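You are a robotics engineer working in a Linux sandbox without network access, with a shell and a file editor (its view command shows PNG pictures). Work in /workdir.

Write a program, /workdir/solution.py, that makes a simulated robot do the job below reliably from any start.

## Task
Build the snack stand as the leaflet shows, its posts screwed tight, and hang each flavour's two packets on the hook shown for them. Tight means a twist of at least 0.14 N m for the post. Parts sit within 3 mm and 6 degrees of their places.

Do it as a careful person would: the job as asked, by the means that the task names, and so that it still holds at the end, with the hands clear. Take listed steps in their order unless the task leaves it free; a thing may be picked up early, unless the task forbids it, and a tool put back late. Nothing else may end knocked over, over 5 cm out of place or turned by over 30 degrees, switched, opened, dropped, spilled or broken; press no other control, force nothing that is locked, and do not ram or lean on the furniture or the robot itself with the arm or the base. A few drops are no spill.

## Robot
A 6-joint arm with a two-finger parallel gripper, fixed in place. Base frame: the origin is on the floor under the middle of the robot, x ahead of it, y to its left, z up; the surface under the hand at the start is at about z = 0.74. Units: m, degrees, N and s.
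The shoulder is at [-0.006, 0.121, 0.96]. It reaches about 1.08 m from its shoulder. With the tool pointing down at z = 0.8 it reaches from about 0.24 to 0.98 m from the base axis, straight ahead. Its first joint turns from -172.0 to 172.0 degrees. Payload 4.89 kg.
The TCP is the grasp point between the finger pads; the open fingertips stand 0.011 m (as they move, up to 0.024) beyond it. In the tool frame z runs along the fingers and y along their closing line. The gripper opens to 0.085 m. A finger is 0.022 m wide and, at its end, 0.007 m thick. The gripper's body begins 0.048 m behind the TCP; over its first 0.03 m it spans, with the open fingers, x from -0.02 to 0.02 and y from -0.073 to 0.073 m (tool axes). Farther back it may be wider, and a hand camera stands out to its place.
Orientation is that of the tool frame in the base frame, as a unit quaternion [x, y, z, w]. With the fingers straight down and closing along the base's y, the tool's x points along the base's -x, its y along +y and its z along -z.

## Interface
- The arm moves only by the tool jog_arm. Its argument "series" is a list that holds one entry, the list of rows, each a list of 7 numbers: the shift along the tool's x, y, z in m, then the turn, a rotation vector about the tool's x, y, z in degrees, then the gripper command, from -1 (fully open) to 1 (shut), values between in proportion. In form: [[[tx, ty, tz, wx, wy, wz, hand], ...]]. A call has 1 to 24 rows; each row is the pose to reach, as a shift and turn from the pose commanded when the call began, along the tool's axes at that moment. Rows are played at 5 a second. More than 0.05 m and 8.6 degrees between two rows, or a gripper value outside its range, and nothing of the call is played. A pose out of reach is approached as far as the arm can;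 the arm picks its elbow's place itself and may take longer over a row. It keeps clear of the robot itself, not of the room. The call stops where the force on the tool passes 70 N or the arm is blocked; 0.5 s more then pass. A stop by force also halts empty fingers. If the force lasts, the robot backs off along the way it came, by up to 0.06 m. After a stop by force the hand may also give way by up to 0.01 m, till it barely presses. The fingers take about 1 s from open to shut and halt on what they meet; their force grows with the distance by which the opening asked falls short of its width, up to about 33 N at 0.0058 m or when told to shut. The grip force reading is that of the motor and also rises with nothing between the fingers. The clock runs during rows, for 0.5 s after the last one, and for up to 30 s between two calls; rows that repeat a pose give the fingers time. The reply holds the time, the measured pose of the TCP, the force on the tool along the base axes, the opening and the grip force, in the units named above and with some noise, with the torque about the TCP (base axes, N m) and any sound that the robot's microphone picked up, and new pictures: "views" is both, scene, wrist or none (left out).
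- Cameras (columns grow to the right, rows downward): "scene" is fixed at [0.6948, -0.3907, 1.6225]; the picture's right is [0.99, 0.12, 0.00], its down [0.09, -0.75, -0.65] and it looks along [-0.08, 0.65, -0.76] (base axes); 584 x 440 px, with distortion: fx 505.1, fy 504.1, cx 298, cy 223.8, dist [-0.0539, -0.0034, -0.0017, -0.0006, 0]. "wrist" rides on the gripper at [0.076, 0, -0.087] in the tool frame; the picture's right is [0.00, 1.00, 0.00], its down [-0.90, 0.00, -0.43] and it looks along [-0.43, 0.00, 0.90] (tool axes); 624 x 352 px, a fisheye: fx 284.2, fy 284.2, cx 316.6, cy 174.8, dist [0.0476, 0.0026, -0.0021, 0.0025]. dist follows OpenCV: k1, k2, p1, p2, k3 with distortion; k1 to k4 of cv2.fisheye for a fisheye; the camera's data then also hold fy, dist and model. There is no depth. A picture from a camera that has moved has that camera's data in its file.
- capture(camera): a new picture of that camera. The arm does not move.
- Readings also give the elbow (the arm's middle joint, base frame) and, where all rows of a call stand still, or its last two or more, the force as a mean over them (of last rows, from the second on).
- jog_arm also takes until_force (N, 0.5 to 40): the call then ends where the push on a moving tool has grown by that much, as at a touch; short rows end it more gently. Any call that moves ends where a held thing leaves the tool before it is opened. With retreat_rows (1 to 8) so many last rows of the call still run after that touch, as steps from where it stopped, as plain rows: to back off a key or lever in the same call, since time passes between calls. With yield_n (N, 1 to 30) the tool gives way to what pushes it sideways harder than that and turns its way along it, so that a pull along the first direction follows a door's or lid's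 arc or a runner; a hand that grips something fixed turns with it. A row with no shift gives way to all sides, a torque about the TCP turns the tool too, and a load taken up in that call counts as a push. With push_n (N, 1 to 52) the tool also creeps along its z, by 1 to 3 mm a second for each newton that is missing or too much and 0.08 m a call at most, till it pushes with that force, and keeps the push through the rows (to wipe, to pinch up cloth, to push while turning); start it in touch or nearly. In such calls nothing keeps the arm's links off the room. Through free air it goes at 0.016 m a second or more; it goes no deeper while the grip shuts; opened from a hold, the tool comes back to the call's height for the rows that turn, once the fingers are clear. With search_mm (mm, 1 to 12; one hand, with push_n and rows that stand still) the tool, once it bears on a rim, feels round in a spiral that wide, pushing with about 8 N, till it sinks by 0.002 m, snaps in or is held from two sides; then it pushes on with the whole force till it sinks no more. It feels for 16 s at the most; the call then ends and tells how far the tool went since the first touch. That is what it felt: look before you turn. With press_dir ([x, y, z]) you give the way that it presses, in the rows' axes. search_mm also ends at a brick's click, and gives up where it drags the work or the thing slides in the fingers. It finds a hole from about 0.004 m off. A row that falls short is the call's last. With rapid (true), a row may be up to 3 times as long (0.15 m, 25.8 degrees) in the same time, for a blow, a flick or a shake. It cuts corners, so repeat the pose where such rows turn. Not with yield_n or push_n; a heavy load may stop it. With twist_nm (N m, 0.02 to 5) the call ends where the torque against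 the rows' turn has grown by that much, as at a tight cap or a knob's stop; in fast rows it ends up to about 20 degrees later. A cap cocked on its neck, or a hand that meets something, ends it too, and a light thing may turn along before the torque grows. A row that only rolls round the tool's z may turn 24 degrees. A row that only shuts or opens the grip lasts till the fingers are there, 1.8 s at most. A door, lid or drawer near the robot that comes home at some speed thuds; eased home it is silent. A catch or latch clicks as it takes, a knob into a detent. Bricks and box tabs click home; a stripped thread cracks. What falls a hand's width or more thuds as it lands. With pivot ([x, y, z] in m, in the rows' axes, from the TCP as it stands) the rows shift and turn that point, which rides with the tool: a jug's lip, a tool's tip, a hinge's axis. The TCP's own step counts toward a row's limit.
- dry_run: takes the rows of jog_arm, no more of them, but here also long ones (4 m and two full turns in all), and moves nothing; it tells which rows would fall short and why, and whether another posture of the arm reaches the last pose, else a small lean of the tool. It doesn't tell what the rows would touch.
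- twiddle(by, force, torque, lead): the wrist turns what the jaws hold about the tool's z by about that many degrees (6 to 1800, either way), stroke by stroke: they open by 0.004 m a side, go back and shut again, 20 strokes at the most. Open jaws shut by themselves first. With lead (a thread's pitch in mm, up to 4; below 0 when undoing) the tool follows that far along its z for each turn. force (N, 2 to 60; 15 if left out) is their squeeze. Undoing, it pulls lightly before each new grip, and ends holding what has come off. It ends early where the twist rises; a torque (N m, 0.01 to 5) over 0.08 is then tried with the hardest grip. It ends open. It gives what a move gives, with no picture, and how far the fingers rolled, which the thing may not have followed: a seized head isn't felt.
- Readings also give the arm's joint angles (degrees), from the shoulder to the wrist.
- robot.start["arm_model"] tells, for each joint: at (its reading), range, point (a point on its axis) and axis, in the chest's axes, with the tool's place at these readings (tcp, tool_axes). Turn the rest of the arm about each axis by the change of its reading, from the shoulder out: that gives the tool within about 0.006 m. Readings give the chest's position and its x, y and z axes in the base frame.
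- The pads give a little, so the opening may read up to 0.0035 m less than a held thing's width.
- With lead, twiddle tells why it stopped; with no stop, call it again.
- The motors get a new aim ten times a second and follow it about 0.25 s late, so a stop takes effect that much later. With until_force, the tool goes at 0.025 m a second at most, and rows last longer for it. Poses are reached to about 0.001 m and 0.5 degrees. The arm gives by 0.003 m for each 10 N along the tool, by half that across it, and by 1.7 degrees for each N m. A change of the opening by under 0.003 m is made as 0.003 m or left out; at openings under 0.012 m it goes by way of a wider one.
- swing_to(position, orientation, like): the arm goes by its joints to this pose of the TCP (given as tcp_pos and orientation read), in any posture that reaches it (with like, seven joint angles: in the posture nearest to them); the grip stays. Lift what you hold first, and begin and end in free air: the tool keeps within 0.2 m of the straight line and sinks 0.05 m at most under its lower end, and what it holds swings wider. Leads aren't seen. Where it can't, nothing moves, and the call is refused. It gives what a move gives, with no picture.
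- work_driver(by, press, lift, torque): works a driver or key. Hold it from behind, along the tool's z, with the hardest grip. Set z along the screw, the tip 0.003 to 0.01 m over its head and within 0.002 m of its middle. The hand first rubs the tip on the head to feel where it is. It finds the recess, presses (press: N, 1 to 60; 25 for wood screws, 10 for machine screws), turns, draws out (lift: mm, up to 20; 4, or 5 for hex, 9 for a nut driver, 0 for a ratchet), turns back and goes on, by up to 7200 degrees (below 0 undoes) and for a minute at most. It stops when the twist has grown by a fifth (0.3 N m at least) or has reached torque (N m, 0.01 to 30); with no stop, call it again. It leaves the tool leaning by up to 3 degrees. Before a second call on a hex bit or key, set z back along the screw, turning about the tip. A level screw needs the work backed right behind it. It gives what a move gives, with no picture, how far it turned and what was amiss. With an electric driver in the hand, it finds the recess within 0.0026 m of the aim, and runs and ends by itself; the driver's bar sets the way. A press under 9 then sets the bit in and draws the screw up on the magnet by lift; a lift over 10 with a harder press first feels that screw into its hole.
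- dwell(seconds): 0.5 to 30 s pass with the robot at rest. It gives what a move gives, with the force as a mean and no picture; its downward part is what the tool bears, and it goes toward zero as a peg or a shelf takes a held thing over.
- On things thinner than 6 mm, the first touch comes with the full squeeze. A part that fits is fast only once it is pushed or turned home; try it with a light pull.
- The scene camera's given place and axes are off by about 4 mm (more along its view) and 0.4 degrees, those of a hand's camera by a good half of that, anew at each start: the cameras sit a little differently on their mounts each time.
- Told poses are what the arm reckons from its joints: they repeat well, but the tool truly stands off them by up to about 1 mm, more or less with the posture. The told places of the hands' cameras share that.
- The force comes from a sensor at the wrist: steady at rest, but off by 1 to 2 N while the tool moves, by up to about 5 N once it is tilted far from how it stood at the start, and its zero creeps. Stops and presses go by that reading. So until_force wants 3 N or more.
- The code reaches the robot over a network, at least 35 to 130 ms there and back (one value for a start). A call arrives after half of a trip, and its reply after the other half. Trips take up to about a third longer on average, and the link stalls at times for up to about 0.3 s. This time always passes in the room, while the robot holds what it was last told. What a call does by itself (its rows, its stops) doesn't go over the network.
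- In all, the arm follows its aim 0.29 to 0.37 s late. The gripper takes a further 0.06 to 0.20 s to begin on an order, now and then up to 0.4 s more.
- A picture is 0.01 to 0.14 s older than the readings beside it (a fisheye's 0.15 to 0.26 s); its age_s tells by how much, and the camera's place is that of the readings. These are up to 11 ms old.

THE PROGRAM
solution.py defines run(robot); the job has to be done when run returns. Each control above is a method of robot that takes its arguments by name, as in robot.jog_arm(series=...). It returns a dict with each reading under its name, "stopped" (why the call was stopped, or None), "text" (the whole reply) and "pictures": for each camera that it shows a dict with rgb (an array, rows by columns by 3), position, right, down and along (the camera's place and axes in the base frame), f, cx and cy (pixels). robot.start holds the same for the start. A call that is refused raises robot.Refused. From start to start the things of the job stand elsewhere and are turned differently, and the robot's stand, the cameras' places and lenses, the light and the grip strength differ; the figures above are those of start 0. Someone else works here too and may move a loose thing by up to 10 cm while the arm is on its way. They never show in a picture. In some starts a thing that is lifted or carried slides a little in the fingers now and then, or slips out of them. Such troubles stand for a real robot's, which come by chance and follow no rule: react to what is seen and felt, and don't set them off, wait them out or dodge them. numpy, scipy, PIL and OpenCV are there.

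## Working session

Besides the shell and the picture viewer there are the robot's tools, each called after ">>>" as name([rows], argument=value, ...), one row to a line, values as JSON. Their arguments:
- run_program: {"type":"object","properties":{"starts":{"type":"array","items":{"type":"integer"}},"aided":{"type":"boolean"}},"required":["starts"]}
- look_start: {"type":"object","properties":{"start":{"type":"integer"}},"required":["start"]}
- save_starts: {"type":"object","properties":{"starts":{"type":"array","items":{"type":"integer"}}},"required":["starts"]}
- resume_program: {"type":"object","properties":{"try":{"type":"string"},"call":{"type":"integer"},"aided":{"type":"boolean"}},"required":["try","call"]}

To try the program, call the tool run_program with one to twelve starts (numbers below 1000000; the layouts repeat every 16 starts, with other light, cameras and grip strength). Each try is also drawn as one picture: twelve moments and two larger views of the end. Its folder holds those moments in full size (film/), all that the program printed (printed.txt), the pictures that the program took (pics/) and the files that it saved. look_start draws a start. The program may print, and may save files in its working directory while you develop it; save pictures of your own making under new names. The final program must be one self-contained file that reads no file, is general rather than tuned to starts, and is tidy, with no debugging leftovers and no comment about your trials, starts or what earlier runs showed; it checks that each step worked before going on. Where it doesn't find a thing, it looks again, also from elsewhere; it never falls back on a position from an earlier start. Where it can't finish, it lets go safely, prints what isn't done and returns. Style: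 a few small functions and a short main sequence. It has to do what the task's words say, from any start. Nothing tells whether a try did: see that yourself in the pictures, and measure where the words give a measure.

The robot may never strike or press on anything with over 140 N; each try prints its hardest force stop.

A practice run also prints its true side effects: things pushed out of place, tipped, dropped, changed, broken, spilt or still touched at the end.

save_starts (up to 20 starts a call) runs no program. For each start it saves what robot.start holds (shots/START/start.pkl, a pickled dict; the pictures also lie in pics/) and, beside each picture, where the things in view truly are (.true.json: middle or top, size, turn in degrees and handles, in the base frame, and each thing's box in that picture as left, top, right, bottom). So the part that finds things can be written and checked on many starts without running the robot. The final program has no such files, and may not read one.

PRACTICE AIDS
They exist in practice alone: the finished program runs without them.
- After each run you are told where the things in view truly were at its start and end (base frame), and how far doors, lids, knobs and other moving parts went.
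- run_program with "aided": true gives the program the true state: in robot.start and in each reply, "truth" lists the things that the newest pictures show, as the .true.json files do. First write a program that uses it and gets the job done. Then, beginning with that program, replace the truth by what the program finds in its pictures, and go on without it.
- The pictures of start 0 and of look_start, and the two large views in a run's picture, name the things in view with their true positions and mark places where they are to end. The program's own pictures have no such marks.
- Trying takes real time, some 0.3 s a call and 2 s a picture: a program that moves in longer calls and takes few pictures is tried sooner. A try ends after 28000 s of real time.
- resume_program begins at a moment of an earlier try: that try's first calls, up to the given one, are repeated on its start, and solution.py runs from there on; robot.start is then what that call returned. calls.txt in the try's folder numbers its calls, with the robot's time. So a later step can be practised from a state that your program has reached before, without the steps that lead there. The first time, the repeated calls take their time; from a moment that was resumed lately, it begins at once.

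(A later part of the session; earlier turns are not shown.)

```bash
cd /workdir && cat src/c_view.py src/d_search.py
```

```text
# ---------------------------------------------------------------- pictures

# Each colour as soft ranges (out, in, in, out) of hue, saturation, value and chroma, the table being grey.
# Relief is how far a pixel differs from its surroundings.
COLOURS = {
    "red": dict(hue=(-35, -25, 7, 12), saturation=(0.15, 0.3), chroma=(0.08, 0.16)),
    "orange": dict(hue=(5, 10, 20, 25), saturation=(0.15, 0.3), chroma=(0.08, 0.16)),
    "wood": dict(hue=(20, 25, 37, 42), saturation=(0.18, 0.28), chroma=(0.05, 0.1)),
    "yellow": dict(hue=(36, 42, 85, 95), saturation=(0.3, 0.45), chroma=(0.06, 0.12)),
    "blue": dict(hue=(214, 220, 250, 265), saturation=(0.17, 0.28), chroma=(0.06, 0.12)),
    "black": dict(value=(0.58, 0.38), chroma=(0.16, 0.1)),
    "white": dict(saturation=(0.25, 0.15), value=(0.4, 0.6)),
    "metal": dict(saturation=(0.3, 0.12), value=(0.25, 0.4)),
    "pale": dict(saturation=(0.5, 0.3), value=(0.15, 0.3)),
    "wire": dict(saturation=(0.35, 0.15), value=(0.2, 0.35), relief=(0.03, 0.1)),
    "table": dict(saturation=(0.08, 0.04), value=(0.4, 0.55)),
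}


class Lens:
    """What is learnt about the hand camera: its true seat and the table's colour in it."""

    def __init__(self):
        self.seat = np.eye(4)
        self.grey = np.full(3, 175.0)

    def balance(self, views):
        """Takes the commonest pale colour next to the colourful things for the table's."""
        samples = []
        for view in views:
            _, saturation, value = cv2.split(cv2.cvtColor(view.rgb, cv2.COLOR_RGB2HSV))
            near = cv2.dilate(((saturation > 110) & (value > 80)).astype(np.uint8), np.ones((41, 41)))
            samples.append(cv2.blur(view.rgb, (5, 5))[(near > 0) & (saturation < 70) & (value > 90)][::5])
        pale = np.concatenate(samples).astype(float)
        tint = pale[:, [0, 2]] / pale[:, [1]]
        counts, *bins = np.histogram2d(*tint.T, bins=60, range=[(0.7, 1.3)] * 2)
        peak = np.unravel_index(cv2.blur(counts, (3, 3)).argmax(), counts.shape)
        common = abs(tint - [edges[i] + 0.005 for edges, i in zip(bins, peak)]).max(1) < 0.025
        self.grey = np.percentile(pale[common], 65, axis=0)
        for view in views:
            view.maps.clear()


class View:
    """One picture of the hand camera, with the hand's place."""

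    def __init__(self, reply, lens):
        self.data = reply["pictures"]["wrist"]
        self.rgb, self.lens, self.maps = self.data["rgb"], lens, {}
        axes = np.array([self.data[name] for name in ("right", "down", "along")]).T
        self.told = pose(self.data["position"], Rotation.from_matrix(axes).as_matrix())
        self.hand = Thing("hand", tool_pose(reply), hand_parts(round(reply["gripper_width"] / MM)))

    @property
    def eye(self):
        return (self.told @ self.lens.seat)[:3, 3]

    def project(self, points):
        x, y, z = np.moveaxis(carry(inverse(self.told @ self.lens.seat), points), -1, 0)
        radius = np.hypot(x, y) + 1e-9
        a = np.minimum(np.arctan2(radius, z), 1.5)
        scale = a * np.polyval([*self.data["dist"][3::-1], 1], a * a) / radius
        return np.stack([self.data["f"] * x * scale + self.data["cx"],
                         self.data["fy"] * y * scale + self.data["cy"]], -1)

    def map(self, colour):
        """How well each pixel fits a colour, 0 to 255; "clear" is what the hand leaves open."""
        if colour.startswith("not "):
            return 255 - self.map(colour[4:])
        if colour not in self.maps:
            self.maps[colour] = self.area_past([]) if colour == "clear" else self.colour_area(colour)
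        return self.maps[colour]

    def colour_area(self, colour):
        balanced = cv2.GaussianBlur((self.rgb / self.lens.grey).astype(np.float32), (3, 3), 0.6)
        hue, saturation, value = cv2.split(cv2.cvtColor(balanced, cv2.COLOR_RGB2HSV))
        measures = dict(hue=(hue + 60) % 360 - 60, saturation=saturation, value=value, chroma=saturation * value)
        if "relief" in COLOURS[colour]:
            measures["relief"] = abs(balanced - cv2.medianBlur(self.rgb, 21) / self.lens.grey).max(2)
        fit = 255.0
        for name, bounds in COLOURS[colour].items():
            for out, within in (bounds[:2], bounds[:-3:-1])[:len(bounds) // 2]:
                fit = fit * np.clip((measures[name] - out) / (within - out), 0, 1)
        if "relief" in COLOURS[colour]:
            fit = cv2.morphologyEx(fit, cv2.MORPH_CLOSE, np.ones((3, 3)))
        return fit.astype(np.uint8)

    def area_past(self, screens):
        """The part of the picture that neither the hand nor these things cover."""
        area = np.zeros(self.rgb.shape[:2], np.uint8)
        cv2.circle(area, (round(self.data["cx"]), round(self.data["cy"])), 305, 255, -1)
        for thing in (self.hand, *screens):
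            for part in thing.parts:
                pixels = self.project(carry(thing.pose, part.corners if thing is self.hand else part.skin))
                cv2.fillConvexPoly(area, cv2.convexHull(pixels.round().astype(np.int32)), 0)
        return cv2.erode(area, np.ones((5, 5)), borderValue=0)


def tool_pose(reply):
    return pose(reply["tcp_pos"], Rotation.from_quat(reply["orientation"]).as_matrix())


def sample(image, pixels):
    pixels = pixels.astype(np.float32)
    return cv2.remap(image, pixels[..., 0], pixels[..., 1], cv2.INTER_LINEAR).astype(np.float32)


def first_hits(eye, rays, things):
    """How far each ray goes till it meets a part, and that part's colour."""
    distance, colour = np.full(len(rays), np.inf), np.full(len(rays), None)
    for thing in things:
        start, along = carry(inverse(thing.pose), eye), rays @ thing.pose[:3, :3]
        for part in thing.parts:
            offset = part.centre - start
            near = np.nonzero(offset @ offset - (along @ offset) ** 2 < part.radius ** 2)[0]
            if len(near):
                slope = along[near] @ part.planes[:, :3].T + 1e-12
                reach = -(part.planes[:, :3] @ start + part.planes[:, 3]) / slope
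                enter = np.where(slope < 0, reach, 0).max(1)
                hit = (enter < np.where(slope > 0, reach, np.inf).min(1)) & (enter < distance[near])
                distance[near[hit]] = enter[hit]
                colour[near[hit]] = "black" if thing.kind == "hand" else part.colour
    return distance, colour


# ---------------------------------------------------------------- measuring by outlines

class Outline:
    """The points of a thing's outline that a view should show against another colour."""

    def __init__(self, thing, view, others):
        self.thing, self.view = thing, view
        eye = carry(inverse(thing.pose), view.eye)
        points, outward, owners = [], [], []
        for part in (part for part in thing.parts if part.colour):
            a, b = part.outline(eye)
            spacing = max(0.014 * np.linalg.norm(part.centre - eye), part.radius / 20)
            ends = np.r_[0, np.cumsum(np.linalg.norm(b - a, axis=1))]
            steps = np.interp(np.arange(spacing / 2, ends[-1], spacing), ends, np.arange(len(ends)))
            edge = steps.astype(int)
            spots = a[edge] + (b - a)[edge] * (steps % 1)[:, None]
            across = unit(np.cross((b - a)[edge], spots - eye))
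            points.append(spots)
            outward.append(across * np.sign((across * (spots - part.centre)).sum(1))[:, None])
            owners += [part] * len(spots)
        points, colours = np.concatenate(points), np.array([part.colour for part in owners])
        distance = np.linalg.norm(points - eye, axis=1)
        outward = np.concatenate(outward) * distance[:, None] / view.data["f"]
        keep = sample(view.map("clear"), view.project(carry(thing.pose, points))[None])[0] > 250
        keep |= thing is view.hand
        scene = list(dict.fromkeys([thing, view.hand, *others]))
        for side in (-1, 2.5):
            depth, colour = first_hits(view.eye, unit(carry(thing.pose, points + side * outward) - view.eye), scene)
            keep &= depth > distance - np.where((side < 0) & (colour == colours), 25, 4) * MM
        keep &= np.array([own == f"not {behind}" if own.startswith("not ") else own != behind
                          for own, behind in zip(colours, colour)])
        self.points, self.outward, self.colours = points[keep], outward[keep], colours[keep]
        self.owners = np.array([id(part) for part in owners])[keep]

    def pixels(self, offset=0):
        return self.view.project(carry(self.thing.pose, self.points + offset))

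    def match(self, reach):
        """Looks across the outline, reach pixels each way, for the edge with the right colour inside."""
        pixels = self.pixels()
        self.normals = unit(self.pixels(self.outward) - pixels)
        offsets = np.arange(-reach - 2, reach + 2.1, 0.5)
        lines = pixels[:, None] + self.normals[:, None] * offsets[:, None]
        shades = sample(self.view.rgb, lines) / self.view.lens.grey
        contrast = np.linalg.norm(shades[:, 5:-3] - shades[:, 3:-5], axis=2)
        fits = np.zeros(lines.shape[:2])
        for colour in set(self.colours):
            fits[self.colours == colour] = sample(self.view.map(colour), lines[self.colours == colour]) / 255
        score = contrast * np.clip(fits[:, :-8] - 0.8 * fits[:, 8:], 0, 1)
        best = (score / (1 + (offsets[4:-4] / reach) ** 2)).argmax(1)
        rows = np.arange(len(best))
        around = np.clip(best[:, None] + np.arange(-3, 4), 0, contrast.shape[1] - 1)
        weights = contrast[rows[:, None], around]
        weights = np.clip(weights - 0.6 * weights.max(1, keepdims=True), 1e-9, None)
        found = (offsets[4:-4][around] * weights).sum(1) / weights.sum(1)
        self.targets, self.valid = pixels + self.normals * found[:, None], score[rows, best] > 0.02

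    def errors(self):
        return ((self.pixels() - self.targets) * self.normals).sum(1)[self.valid]


def adjust(outlines, place, spreads, reaches):
    """Finds the step for place(step) that lays the outlines on their edges; spreads bound each value."""
    spreads = np.array(spreads, float)
    step, free = np.zeros(len(spreads)), np.nonzero(spreads)[0]

    def errors(trial):
        place(trial)
        return np.concatenate([outline.errors() for outline in outlines])

    for reach in reaches:
        for outline in outlines:
            outline.match(reach)
        error = errors(step)
        slopes = np.array([errors(step + 0.1 * np.eye(len(step))[i]) - error for i in free]).T / 0.1
        prior, change = np.diag(4 / spreads[free] ** 2), np.zeros(len(free))
        for tolerance in np.geomspace(reach, reach / 4, 5):
            weighted = slopes.T / (1 + ((error + slopes @ change) / tolerance) ** 2) ** 2
            change = -np.linalg.solve(weighted @ slopes + prior, weighted @ error + prior @ step[free])
        step[free] += change
        place(step)


def found_share(outlines):
    """How much of the outlines lies on edges; small parts count as much as large ones."""
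    owners, counts = np.unique(np.concatenate([outline.owners for outline in outlines]), return_counts=True)
    hits = np.concatenate([outline.owners[outline.valid][abs(outline.errors()) < 1.2] for outline in outlines])
    return np.average((hits == owners[:, None]).sum(1) / counts, weights=np.minimum(counts, 15))


def outlines_of(things, views, scene):
    outlines = (Outline(thing, view, scene) for thing in things for view in views)
    return [outline for outline in outlines if len(outline.points) > 2]


def measure(group, views, scene, spreads, frame=None, reaches=(6, 4, 2, 2)):
    """Moves a rigid group of things onto its outline and tells what share of the outline was found.

    The spreads are the likely shifts (mm) and turns (degrees) along the frame's axes.
    The share is nan for a group that is out of sight.
    """
    frame = pose(group[0].centre()) if frame is None else frame
    relative = [inverse(frame) @ thing.pose for thing in group]
    outlines = outlines_of(group, views, scene + group)

    def place(step):
        moved = frame @ twist(step)
        for thing, local in zip(group, relative):
            thing.pose = moved @ local

    if sum(len(outline.points) for outline in outlines) < 15:
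        return np.nan
    adjust(outlines, place, spreads, reaches)
    return found_share(outlines)


def calibrate(lens, foot, views):
    """Finds the camera's true seat from the open fingers and from the foot, seen from many sides."""
    for reaches in ((12, 8, 5, 3), (3, 2, 2)):
        outlines = outlines_of([foot], views, []) + [Outline(view.hand, view, []) for view in views]
        seat, start = lens.seat, foot.pose

        def place(step):
            lens.seat = seat @ twist(step[:6])
            foot.pose = start @ shift(*step[6:8]) @ turn("z", step[8])

        adjust(outlines, place, (10, 10, 10, 2, 2, 2, 20, 20, 5), reaches)


# ---------------------------------------------------------------- searching

def around(half_x, half_y, z, count=4):
    xs, ys = np.linspace(-half_x, half_x, count + 2)[1:-1], np.linspace(-half_y, half_y, count + 2)[1:-1]
    return grid((-half_x, half_x), ys, z) + grid(xs, (-half_y, half_y), z)


def packet_probes(colour):
    return [(colour, 3, grid((-24, -12, 12, 24), 0, (84, 102))), (colour, 2, grid((-23, 23), 0, (33, 66))),
            ("white", 1, grid((-20, -10, 0, 10, 20), 0, 48)),
            ("not " + colour, 3, grid((-37, 37), 0, (66, 102)) + grid((-20, 0, 20), 0, 118))]


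# Spots on and beside each thing, as (colour, weight, points), that tell it from others.
PROBES = {
    "foot": [("red", 2, around(129, 57, 8)), ("not red", 2, around(142, 69, 8)),
             ("white", 1, grid(range(-50, 51, 10), -45, 8))],
    "post": [("black", 3, around(7, 7, 122, 2)), ("not black", 2, around(22, 22, 122, 2)),
             ("wire", 2, grid(0, 0, (50, 75, 100, 140, 150, 160)))],
    "rail": [("red", 1, grid(np.linspace(-123, 123, 12), 0, 12)),
             ("not red", 1, grid((-90, -30, 30, 90), (-16, 16), 12) + grid((-135, 135), 0, 12))],
    "hook": [("wire", 2, grid((-5, 5), 0, (0, -12, 12))), ("wire", 3, grid(0, range(-75, -10, 10), -11)),
             ("not wire", 3, grid((-18, 18), 0, (-8, 12)) + grid((-10, 10), (-70, -50, -30), -11)
              + grid(0, (-70, -50, -30), (-21, -1)) + [(0, 16, 0), (0, -94, -5)])],
    "sign": [("yellow", 1, grid(np.linspace(-123, 123, 8), 0, (26, 68)) + grid(ENDS, 0, 10)),
             ("not yellow", 1, grid((-136, 136), 0, 68) + grid((-90, -30, 30, 90), 0, 86))],
    "hook board": [("wood", 1, around(129, 119, 10)), ("not wood", 1, around(142, 132, 10))],
    "packet board": [("wood", 1, around(119, 104, 10)), ("not wood", 1, around(132, 117, 10))],
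    "leaflet": [("red", 2, sheet((-135, 0, 85, 135, 185), [25])), ("red", 1, sheet((-135, 0, 135), [112])),
                ("white", 2, sheet((-190, -80, -55, 55), (25, 112)))],
    **{colour: packet_probes(colour) for colour in FLAVOURS},
}

# How each thing usually stands or lies, above a point of the table.
RESTS = {
    **dict.fromkeys(FIXTURES + ("foot",), [shift()]),
    **dict.fromkeys(("post", "rail", "sign"), [shift(z=10)]),
    **dict.fromkeys(FLAVOURS, [shift(z=5), shift(0, -54, 12) @ turn("x", -90)]),
    "hook": [shift(z=40) @ turn("x", 2)],
}


class Chart:
    """Colours over a square of the table, level by level, as the views agree on them past the screens."""

    CELL = 3 * MM

    def __init__(self, views, centre, half, screens=()):
        self.views, self.levels, self.size = views, {}, int(2 * half / self.CELL)
        self.origin = np.array([centre[0] - half, centre[1] - half, TABLE])
        self.areas = [view.area_past(screens) for view in views]

    def level(self, colour, height):
        if (colour, height) not in self.levels:
            steps = np.arange(0, self.size + 2, 3) * self.CELL
            points = self.origin + np.stack(np.broadcast_arrays(steps[:, None], steps, height * MM), -1)
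            fine = np.stack(np.meshgrid(*[np.arange(self.size) / 3] * 2), -1)
            total, seen = 0.0, 0.3
            for view, area in zip(self.views, self.areas):
                pixels = sample(view.project(points).astype(np.float32), fine)
                clear = sample(area, pixels) / 255
                total, seen = total + clear * sample(view.map(colour), pixels), seen + clear
            self.levels[colour, height] = (total / seen).astype(np.uint8)
        return self.levels[colour, height]


def agreement(kind, means):
    """The score for the mean fit, 0 to 255, of each group of a thing's probes."""
    weights = [weight for _, weight, _ in PROBES[kind]]
    return np.prod([(0.05 + mean / 268) ** (weight / sum(weights)) for mean, weight in zip(means, weights)], axis=0)


def rested(chart, kind, rest):
    """Sets a resting thing on each cell of its colour, turned every way; gives the best scores and poses."""
    groups = [(colour, carry(rest, np.array(points) * MM)) for colour, _, points in PROBES[kind]]
    anchor = groups[0][1][0] * (1, 1, 0)
    extent = max(np.linalg.norm((points - anchor)[:, :2], axis=1).max() for _, points in groups)
    border = int(extent / chart.CELL) + 2
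    levels = [[np.pad(chart.level(colour, 2 * round(z / MM / 2)), border) for z in points[:, 2]]
              for colour, points in groups]
    spread = np.ones((25, 25) if kind == "foot" else (3, 3))  # something may lie on the foot
    cells, width = np.flatnonzero(cv2.dilate(levels[0][0], spread) > 70), chart.size + 2 * border
    best, yaws = np.zeros((2, len(cells)))
    for yaw in np.linspace(0, 360, int(extent * 900), endpoint=False):
        means, spin = [], turn("z", yaw)[:2, :3].T / chart.CELL
        for maps, (_, points) in zip(levels, groups):
            offsets = ((points - anchor) @ spin).round().astype(int) @ (width, 1)
            hits = sum(level.take(cells + offset).astype(np.uint16) for level, offset in zip(maps, offsets))
            means.append(hits / np.float32(len(maps)))
        score = agreement(kind, means)
        yaws[score > best] = yaw
        best = np.maximum(best, score)
    places = chart.origin + np.c_[cells // width - border, cells % width - border, 0 * cells] * chart.CELL
    return [(best[i], pose(places[i]) @ turn("z", yaws[i]) @ pose(-anchor) @ rest)
            for i in np.argsort(-best)[:1500] if best[i] > 0.35]


def tumbled(chart, kind, throws=100000, kept=400, steps=24):
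    """Throws a thing at random on the cells of its colour and betters the best throws; gives scores and poses."""
    random, heights = np.random.default_rng(0), range(0, 210, round(chart.CELL / MM))
    solids = [np.stack([chart.level(colour, z) for z in heights], -1) for colour, _, _ in PROBES[kind]]
    probes = [np.array(points) * MM / chart.CELL for _, _, points in PROBES[kind]]
    middle, cells = probes[0].mean(0), np.argwhere(solids[0] > 90)
    corners = ConvexHull(Thing(kind, pose()).skin() / chart.CELL - middle)
    corners = corners.points[np.unique((corners.points @ random.normal(size=(3, 40))).argmax(0))]
    if not len(cells):
        return []

    def scores(places, turns):
        turns = turns.as_matrix()
        spots = (np.moveaxis(places[:, :, None] + turns @ (points - middle).T, 1, 0) for points in probes)
        means = [map_coordinates(*pair, order=1, mode="nearest").mean(1) for pair in zip(solids, spots)]
        lowest = (places[:, 2:] + turns[:, 2] @ corners.T).min(1) * chart.CELL / MM
        return agreement(kind, means) * np.interp(lowest, (-9, -2, 12, 36, 180), (0.3, 1, 1, 0.9, 0.7))

    odds = (solids[0][tuple(cells.T)] / 255) ** 4 / (1 + (cells[:, 2] / 15) ** 2)
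    turns = Rotation.from_quat(random.normal(size=(throws, 4)))
    places = random.choice(cells, throws, p=odds / odds.sum()) - turns.apply(random.choice(probes[0] - middle, throws))
    best = np.argsort(-scores(places, turns))[:kept]
    for size in np.geomspace(2, 0.4, 12):
        jolts = random.normal(size=(kept * steps, 6)) * np.tile(np.linspace(0, size, steps), kept)[:, None]
        places = places[best.repeat(steps)] + jolts[:, :3]
        turns = Rotation.from_rotvec(jolts[:, 3:] / 8) * turns[best.repeat(steps)]
        score = scores(places, turns)
        best = score.reshape(kept, steps).argmax(1) + steps * np.arange(kept)
    return [(score[i], pose(chart.origin + (places[i] - turns[i].apply(middle)) * chart.CELL, turns[i].as_matrix()))
            for i in best]


def guesses(chart, kind, anyhow=False):
    """The likeliest distinct poses of such a thing, at its usual rest or lying anyhow, best first."""
    found = tumbled(chart, kind) if anyhow else [match for rest in RESTS[kind] for match in rested(chart, kind, rest)]
    marks = np.concatenate([part.corners[:1] for part in SHAPES[kind]])
    taken = np.zeros((0, *marks.shape))
    for score, where in sorted(found, key=lambda match: -match[0]):
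        spots = carry(where, marks)
        if len(taken) < 100 and (np.linalg.norm(taken - spots, axis=2).max(1) > 20 * MM).all():
            taken = np.r_[taken, [spots]]
            yield score, Thing(kind, where)


LEVEL, LOOSE = (10, 10, 0, 0, 0, 10), (6, 6, 6, 12, 12, 12)
SURE, LIKELY, GONE = 0.7, 0.45, 0.35  # shares of an outline


def overlaps(thing, others):
    skin, below = thing.skin(), () if thing.kind in FIXTURES else FLAT
    return any((other.distances(skin) < 2).mean() > 0.2 for other in others if other.kind not in below)


def fit(thing, views, scene, spreads):
    """Settles a guess on its outline and tells the share found."""
    measure([thing], views, scene, spreads)
    share = measure([thing], views, scene, spreads, reaches=(3, 2))
    if thing.kind not in FIXTURES + FLAT:
        thing.set_on_table()
    return np.nan_to_num(share)


def best_of(trials, count, known):
    """Up to count things that are apart from the known ones and each other, out of (merit, thing) pairs."""
    found = []
    for _, thing in sorted(trials, key=lambda trial: -trial[0]):
        if len(found) < count and not overlaps(thing, known + found):
            found.append(thing)
    return found


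def find(kind, count, chart, known):
    """Up to count things of a kind, at their usual rest, that are none of the known ones."""
    spreads = (10, 10, 5, 5, 5, 10) if kind in FLAVOURS else LEVEL if kind in FIXTURES + FLAT else (10, 10, 3, 1, 1, 10)
    found, fair = [], []
    fresh = ((score, thing) for score, thing in guesses(chart, kind) if not overlaps(thing, known + found)
             and (kind not in FIXTURES or angle(thing.pose[:3, 1], thing.point() * (1, 1, 0)) < 90))
    for score, thing in itertools.islice(fresh, 6 + 2 * count):
        share = thing.share = fit(thing, chart.views, known + found, spreads)
        if share > SURE and kind not in BOARDS and not overlaps(thing, known + found):
            found.append(thing)
        elif share > LIKELY:
            fair.append((share + score, thing))
        if len(found) == count:
            break
    return found + best_of(fair, count - len(found), known + found)


# Slim things, whose roll about their length a chart hardly tells: that axis, a point on it, and their sides.
SLIM = {"hook": ("y", (0, -40, -11), 4), "rail": ("x", (0, 0, 10), 4), "post": ("z", (0, 0, 0), 1)}


def rolls(thing):
    """A slim thing with each of its sides turned up."""
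    if thing.kind not in SLIM:
        return [thing]
    axis, point, sides = SLIM[thing.kind]
    poses = [thing.pose @ shift(*point) @ turn(axis, degrees) @ inverse(shift(*point)) for degrees in range(360)]
    first = np.argmax([where[2, 0 if axis == "z" else 2] for where in poses])
    return [Thing(thing.kind, poses[(first + 90 * side) % 360]) for side in range(sides)]


def find_anyhow(kind, count, chart, known):
    """Up to count things of a kind that may have fallen and are none of the known ones."""
    trials, scene = [], [thing for thing in known if thing.kind != "foot"]
    for anyhow in (False, True):
        fresh = (guess for guess in guesses(chart, kind, anyhow) if not overlaps(guess[1], known))
        for score, guess in itertools.islice(fresh, 2 + 2 * count + 4 * anyhow):
            for thing in rolls(guess):
                thing.share = fit(thing, chart.views, scene, LOOSE)
                if thing.share > LIKELY:
                    trials.append((thing.share + score / 2, thing))
    return best_of(trials, count, known)
```

```bash
cd /workdir && cat src/e_arm.py src/f_plan.py
```

```text
# ---------------------------------------------------------------- the arm

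DOWN = turn("y", 180)
SHOULDER = np.array([0.06, 0.0, 0.96])
STRETCH, ROLL, STEEP = 0.812, 168, -0.45  # limits of the arm's length, the wrist's roll, the tool's upward part
WIDE, EYE = 85, np.array([0.076, 0, -0.087])  # the widest opening, and the camera's place on the tool


class Posture:
    """How the arm stands for a pose of the tool."""

    def __init__(self, tool):
        outer = tool[:3, 3] - 0.2422 * tool[:3, 2]
        x, y, _ = outer - SHOULDER
        swing = np.arctan2(y, x) - np.arcsin(0.134 / max(np.hypot(x, y), 0.134))
        self.side = np.array([-np.sin(swing), np.cos(swing), 0])
        link = unit(cross(tool[:3, 2], self.side))
        self.wrist = np.array([outer, outer - 0.1 * link, outer - 0.1 * link - 0.134 * self.side])
        self.stretch = np.linalg.norm(self.wrist[2] - SHOULDER)
        self.roll = np.degrees(np.arctan2(link @ tool[:3, 1], -link @ tool[:3, 0]))
        self.strain = abs(self.roll) / 1000 + 4 * (1 + tool[2, 2]) ** 2
        self.possible = bool(0.25 < self.stretch < STRETCH and abs(self.roll) < ROLL
                             and abs(tool[:3, 2] @ self.side) < 0.87 and tool[2, 2] < STEEP)


def rolled(tool, roll):
    return tool @ turn("z", roll - Posture(tool).roll)


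def lifted(tool, load, height):
    """The pose raised till the load's points are at that height, leaning outward where the arm is too short."""
    points = carry(tool, load)
    pivot, side = pose(points[points[:, 2].argmin()]), Posture(tool).side
    for lean in range(45):
        high = pivot @ twist([0, 0, 0, *(-lean * side)]) @ inverse(pivot) @ tool
        high[2, 3] += max(height - carry(high, load)[:, 2].min(), 0)
        if Posture(high).stretch < STRETCH:
            break
    return high


def ascent(tool, load, height):
    """Poses straight up from this one till the load is at that height."""
    lowest = carry(tool, load)[:, 2].min()
    levels = np.linspace(lowest, height, max(int((height - lowest) / 0.04) + 2, 0))
    return [tool] + [lifted(tool, load, level) for level in levels[1:]]


def crossing(start, end):
    """Poses from one place to another that keep the wrist's roll within its range."""
    ends = np.array([[*tool[:3, 3], *tool[:3, 2], Posture(tool).roll] for tool in (start, end)])
    change = ends[1] - ends[0]
    turning = np.hypot(abs(change[6]) + abs(bearing(start[:3, 3]) - bearing(end[:3, 3])), angle(*ends[:, 3:6]))
    for values in np.linspace(*ends, int(max(np.linalg.norm(change[:3]) / 0.042, turning / 6)) + 2):
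        z = unit(values[3:6])
        y = unit(cross(z, (1, 0, 0)))
        yield rolled(pose(values[:3], np.c_[cross(y, z), y, z]), values[6])


TOUCHED, LOOSENED = "as much as was asked", "left the tool"  # words in the reasons for a stop


class Arm:
    """Moves the robot and keeps track of the pose and opening that it was told."""

    def __init__(self, robot):
        self.robot, self.reply, self.opening = robot, robot.start, WIDE
        self.aim = self.tool
        self.carried = None  # the width of what is being carried

    @property
    def tool(self):
        return tool_pose(self.reply)

    @property
    def width(self):
        return self.reply["gripper_width"] / MM

    def grips(self, width):
        """Whether the fingers press on something that wide."""
        return max(width - 6, width / 2) < self.width < width + 2 and self.reply["gripper_force"] > 0.8

    def jog(self, poses, views="none", **guard):
        """One call; gives the reason if it ended early."""
        steps = [untwist(inverse(self.aim) @ tool) for tool in poses]
        rows = [[*map(float, step * (MM, MM, MM, 1, 1, 1)), 1 - 2 * self.opening / WIDE] for step in steps]
        try:
            self.reply = self.robot.jog_arm(series=[rows], views=views, **guard)
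        except self.robot.Refused as refusal:
            raise Trouble(refusal) from refusal
        stopped = self.reply["stopped"] or ""
        self.aim = self.tool if stopped or "push_n" in guard else poses[-1]
        if self.carried and not self.grips(self.carried):
            raise Trouble("the thing has slipped out of the fingers")
        return stopped

    def follow(self, poses, stride=45, **guard):
        """Goes through the poses in strides of so many millimetres; tells whether a touch ended it."""
        rows = []
        for start, end in zip([self.aim, *poses], poses):
            step = untwist(inverse(start) @ end)
            effort = max(np.linalg.norm(step[:3]) / stride, np.linalg.norm(step[3:]) / 6.5)
            rows += [start @ twist(step * share) for share in np.linspace(0, 1, int(effort + 1.999))[1:]]
        for first in range(0, len(rows), 22):
            stopped = self.jog(rows[first:first + 22], **guard)
            if TOUCHED in stopped:
                return True
            if LOOSENED in stopped and self.carried:
                steps = [np.linalg.norm(untwist(inverse(self.aim) @ row)) for row in rows[first:first + 22]]
                return self.follow(rows[first + np.argmin(steps) + 1:], stride, **guard)
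            if stopped:
                raise Trouble(stopped)
        return False

    def settle(self, tool):
        """Goes to a pose nearby and allows for what the readings show to be left."""
        self.follow([tool], stride=15)
        self.jog([tool] * 2)
        self.aim = self.aim @ twist(untwist(inverse(self.aim) @ self.tool) * 0.7)

    def rub(self, sweep):
        """Slides to and fro by a vector while pressing lightly."""
        shares = np.interp(np.arange(1, 25), (0, 6, 18, 24), (0, 1, -1, 0))
        self.jog([pose(share * sweep) @ self.aim for share in shares], push_n=4, yield_n=4)

    def grip(self, opening):
        self.opening, self.carried = opening, None
        for _ in range(4):
            if not self.jog([self.aim] * 3):
                break

    def picture(self):
        self.jog([self.aim] * 2, views="wrist")
        return self.reply

    def tighten(self):
        """Screws down what is between the fingers; tells whether it came tight."""
        self.reply = self.robot.twiddle(by=1800, lead=1.25, torque=0.2, force=20)
        self.aim, self.opening = self.tool, round(self.width)
        return "rose to the torque" in self.reply["text"]


# ---------------------------------------------------------------- planning

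# The camera, the housing opposite it and the wrist, in the tool's frame.
BULK = [box(None, (30, 97), (-16, 16), (-122, -76)), box(None, (-58, -30), (-25, 25), (-135, -74)),
        rod(None, (0, 0, -72), (0, 0, -300), 84)]
MARGINS = {"leaflet": 20, "rail": 0.2, **dict.fromkeys((*FLAT, "sign"), 0.5)}
ROAM = 0.38  # the hand strays no farther from the way to the foot or a board: walls may be near
ROUGH = 20  # a grasp that costs this much only serves to set a thing down another way


@lru_cache(None)
def hand_corners(opening):
    return np.concatenate([part.corners for part in hand_parts(opening) + BULK])


class Grasp:
    """A way to hold a thing: the fingertips go bite millimetres past a point on it, turned and tilted."""

    def __init__(self, kind, point, yaw, tilt, width, bite, cost, roll=0):
        self.kind, self.width, self.cost = kind, width, cost
        self.closing = width - 5.5 if kind in FLAVOURS and width > 6 else 0
        self.opening, self.release = width + (10 if width > 50 else 16), max(width + 8, 14)
        tip = fingertip(self.closing or width)
        self.tool = shift(*point) @ turn("z", yaw) @ turn("y", tilt) @ DOWN @ turn("z", roll) @ shift(z=bite - tip)
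        if kind in FLAVOURS and abs(unit(carry(self.tool, EYE) - HOLE * MM * UP)[1]) < 0.4:
            self.cost += ROUGH  # seen edge on, the hole cannot be measured

    @cached_property
    def back(self):
        """The step back along the fingers that takes them clear of the thing."""
        points = Thing(self.kind, inverse(self.tool)).skin() / MM
        return shift(z=points[abs(points[:, 0]) < 14, 2].min() - fingertip(self.opening) - 14)

    @cached_property
    def clean(self):
        """Whether the hand touches the thing only with its pads."""
        thing, parts = Thing(self.kind, inverse(self.tool)), hand_parts(self.width + 2) + BULK
        hand = Thing("hand", pose(), parts)
        return min(hand.distances(thing.skin()).min(), thing.distances(hand_corners(self.width + 2)).min()) > 0.3


def packet_grasps(kind):
    from_top = [Grasp(kind, (0, y, 96), yaw, tilt, 58, 8, abs(tilt) / 10 + abs(y) / 10)
                for y, yaw, tilt in grid((0, -3, 3), (90, 270), (0, -15, 15, -30, 30, -45, 45))]
    by_seal = [Grasp(kind, (0, 0, 98), yaw, tilt, 2, 8, 10 + abs(tilt) / 10)
               for yaw, tilt in grid((0, 180), (0, -20, 20, -40, 40))]
    from_face = []
    leans = (-70, -53, -47, -40, -25, 0, 20, 30, 40, 50, 60, 70)
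    for z, yaw, side, lean, depth in grid((7, 14, 28, 45, 62, 76), (90, 270), (-1, 1), leans, (7, 4)):
        sine, cosine = np.sin(np.radians(lean)), np.cos(np.radians(lean))
        bite = (depth - 11 * abs(sine)) / cosine  # the pads' leading corners go that deep past the middle
        point = (0, 0, z + bite * sine - 11 * cosine * np.sign(lean))
        from_face.append(Grasp(kind, point, yaw, side * (90 - lean), 58, bite, 12 - depth + abs(z - 45) / 15))
    return from_top + by_seal + from_face


# For things that have fallen over, as (points, yaws, tilts, width, bites, rolls).
# The rail is stood up by its middle pips, the sign by a socket.
ALL_ROUND = range(-165, 181, 15)
PINCHES = {
    "post": [([(0, 0, 122)], range(0, 360, 30), (-90, -55, -45, 45, 55, 90), 25, (3, 5, 9), 0)],
    "hook": [(grid(0, 0, (10, 14)), (0, 180), range(-90, 91, 15), 5, (-2, -0.5, 2, 4, 7), 0),
             (grid(0, (0, -3), (-6, 0)), (90, 270), ALL_ROUND, 18, (-2, 1, 4, 7), 0)],
    "rail": [([(0, -y * 5.1, 30.2)], 90 * y, 62, 29, 0, 0) for y in (-1, 1)]
    + [(grid((-40, 40), 0, 10), 90, (-90, 90), 20, 5, (-90, 90))],
    "sign": [(grid(ENDS, 0, 5.6), (90, 270), 62, 17, (1, 2.5), 0),
             (grid((-50, 0, 50), 0, 46.5), 90, (-90, 90), 53, 1.4, (-90, 90))],
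    **dict.fromkeys(FLAVOURS, [(grid((-12, 12), 0, 32), (0, 180), ALL_ROUND, 17, (6, 12), 0)]),
}


@lru_cache(None)
def grasps(kind):
    rough = [Grasp(kind, point, yaw, tilt, width, bite, ROUGH + (12 - bite) / 3, roll)
             for points, yaws, tilts, width, bites, rolls in PINCHES[kind] for point in points
             for yaw, tilt, bite, roll in grid(yaws, tilts, bites, rolls)]
    if kind == "post":
        usual = [Grasp(kind, (0, 0, 122), yaw, tilt, 25, 13, abs(tilt) / 10)
                 for yaw, tilt in grid(range(0, 360, 30), (0, -10, 10, -20, 20, -30, 30, -45, 45))]
    elif kind == "hook":
        usual = [Grasp(kind, (0, 0, 10), yaw, tilt, 18 if yaw % 180 else 5, 4, abs(tilt) / 10 + yaw % 180 / 60)
                 for yaw, tilt in grid((0, 90, 180, 270), (0, -15, 15))]
    elif kind in ("rail", "sign"):
        height, width, bite = (10, 6, 5) if kind == "rail" else (58, 4, 12)
        usual = [Grasp(kind, (x if yaw else -x, 0, height), yaw, tilt, width, bite, abs(tilt) / 10 + (50 - x) / 25)
                 for x, yaw, tilt in grid((50, 0, -50), (0, 180), (0, -15, 15, -30, 30))]
    else:
        usual = packet_grasps(kind)
    return usual + [grasp for grasp in rough if grasp.clean]


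class Goal:
    """Where a thing is to go: its poses on the way in, from a look at a distance to its rest, on a base."""

    def __init__(self, way, base=None, seat=None, cost=0):
        self.way, self.base, self.seat, self.cost = way, base, seat, cost

    def poses(self):
        return [self.base.pose @ step for step in self.way] if self.base else self.way


class Room:
    """Tells where the hand and the wrist may go among the things."""

    def __init__(self, stand, others, ceiling):
        self.stand, self.others, self.things, self.ceiling = stand, others, stand + others, ceiling
        self.margins = [-1 if thing.kind in FLAVOURS and thing in stand else MARGINS.get(thing.kind, 1.5)
                        for thing in self.things]
        self.skins = [thing.skin() for thing in self.things]
        self.bounds = [(skin.min(0) - 0.06, skin.max(0) + 0.06) for skin in self.skins]
        self.ways = np.concatenate([np.linspace((0, 0), thing.pose[:2, 3], 8)
                                    for thing in self.things if thing.kind in FLAT])

    def allows(self, tool, opening, apart_from=None):
        posture, corners = Posture(tool), carry(tool, hand_corners(opening))
        wrist = np.r_[posture.wrist, (posture.wrist[1:] + posture.wrist[:-1]) / 2]
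        hand, both = Thing("hand", tool, hand_parts(opening) + BULK), np.r_[corners, wrist]
        if (not posture.possible or corners[:, 2].min() < TABLE or wrist[:, 2].min() < TABLE + 0.07
                or np.linalg.norm(both[::4, None, :2] - self.ways, axis=2).min(1).max() > ROAM):
            return False
        for thing, margin, skin, (low, high) in zip(self.things, self.margins, self.skins, self.bounds):
            if thing is not apart_from and (both.max(0) > low).all() and (both.min(0) < high).all():
                gaps = (hand.distances(skin).min(), thing.distances(corners).min(),
                        np.linalg.norm(skin[:, None] - wrist, axis=2).min() / MM - 60)
                if min(gaps) < margin:
                    return False
        return True

    def allows_leaving(self, tool, grasp, opening, apart_from=None):
        """Whether the open hand can draw back from this pose and rise."""
        way = [tool, tool @ twist(untwist(grasp.back) / 2), tool @ grasp.back]
        return (all(self.allows(step, opening, apart_from) for step in way)
                and all(self.allows(step, opening, apart_from)
                        for step in ascent(way[-1], hand_corners(opening), self.ceiling)[1:]))

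    def allows_taking(self, thing, grasp):
        tool, closed = thing.pose @ grasp.tool, round(grasp.closing or grasp.width)
        return (all(self.allows(shift(z=z) @ tool, closed, thing) for z in (0, 30))
                and self.allows_leaving(tool, grasp, grasp.opening))

    def allows_putting(self, thing, grasp, goal, held):
        """held is the tool's pose in the thing's frame."""
        tools = [step @ held for step in goal.poses()]
        swept = np.concatenate([Thing(thing.kind, step).skin() for step in goal.poses()[:2]])
        return (all(Posture(tool).possible for tool in tools)
                and all(other.distances(swept).min() > 3 for other in self.others if other is not thing)
                and all(self.allows(tool, round(grasp.closing or grasp.width), thing) for tool in tools[::-1])
                and self.allows_leaving(tools[-1], grasp, grasp.release, thing))

    def allows_righting(self, thing, goal):
        """Whether a thing laid down there could next be taken so as to be stood up."""
        laid = Thing(thing.kind, goal.poses()[-1])
        room = Room(self.stand, [laid if other is thing else other for other in self.others], self.ceiling)
        steep = STEEP if thing.kind in ("rail", "sign") else -0.6
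        return any(grasp.tool[2, 2] < steep and room.allows_taking(laid, grasp) for grasp in grasps(thing.kind))

    def plan(self, choices):
        """The cheapest thing, grasp and goal that work together, out of (thing, goals) pairs."""
        options = []
        for thing, goals in choices:
            ends = [(goal, goal.poses()[-1]) for goal in goals]
            for grasp in grasps(thing.kind):
                taking = Posture(thing.pose @ grasp.tool)
                for goal, end in ends if taking.possible else ():
                    if end[2] @ grasp.tool[:, 2] < STEEP and not (goal.seat and grasp.cost >= ROUGH):
                        putting = Posture(end @ grasp.tool)
                        strain = taking.strain + putting.strain + abs(taking.roll - putting.roll) / 1000
                        options += [(grasp.cost + goal.cost + strain, thing, grasp, goal)] * putting.possible
        allows_taking, allows_righting = lru_cache(None)(self.allows_taking), lru_cache(None)(self.allows_righting)
        for _, thing, grasp, goal in sorted(options, key=lambda option: option[0]):
            if (allows_taking(thing, grasp) and self.allows_putting(thing, grasp, goal, grasp.tool)
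                    and (goal.poses()[-1][2, 2] > 0.9 or allows_righting(thing, goal))):
                return thing, grasp, goal
        return None
```

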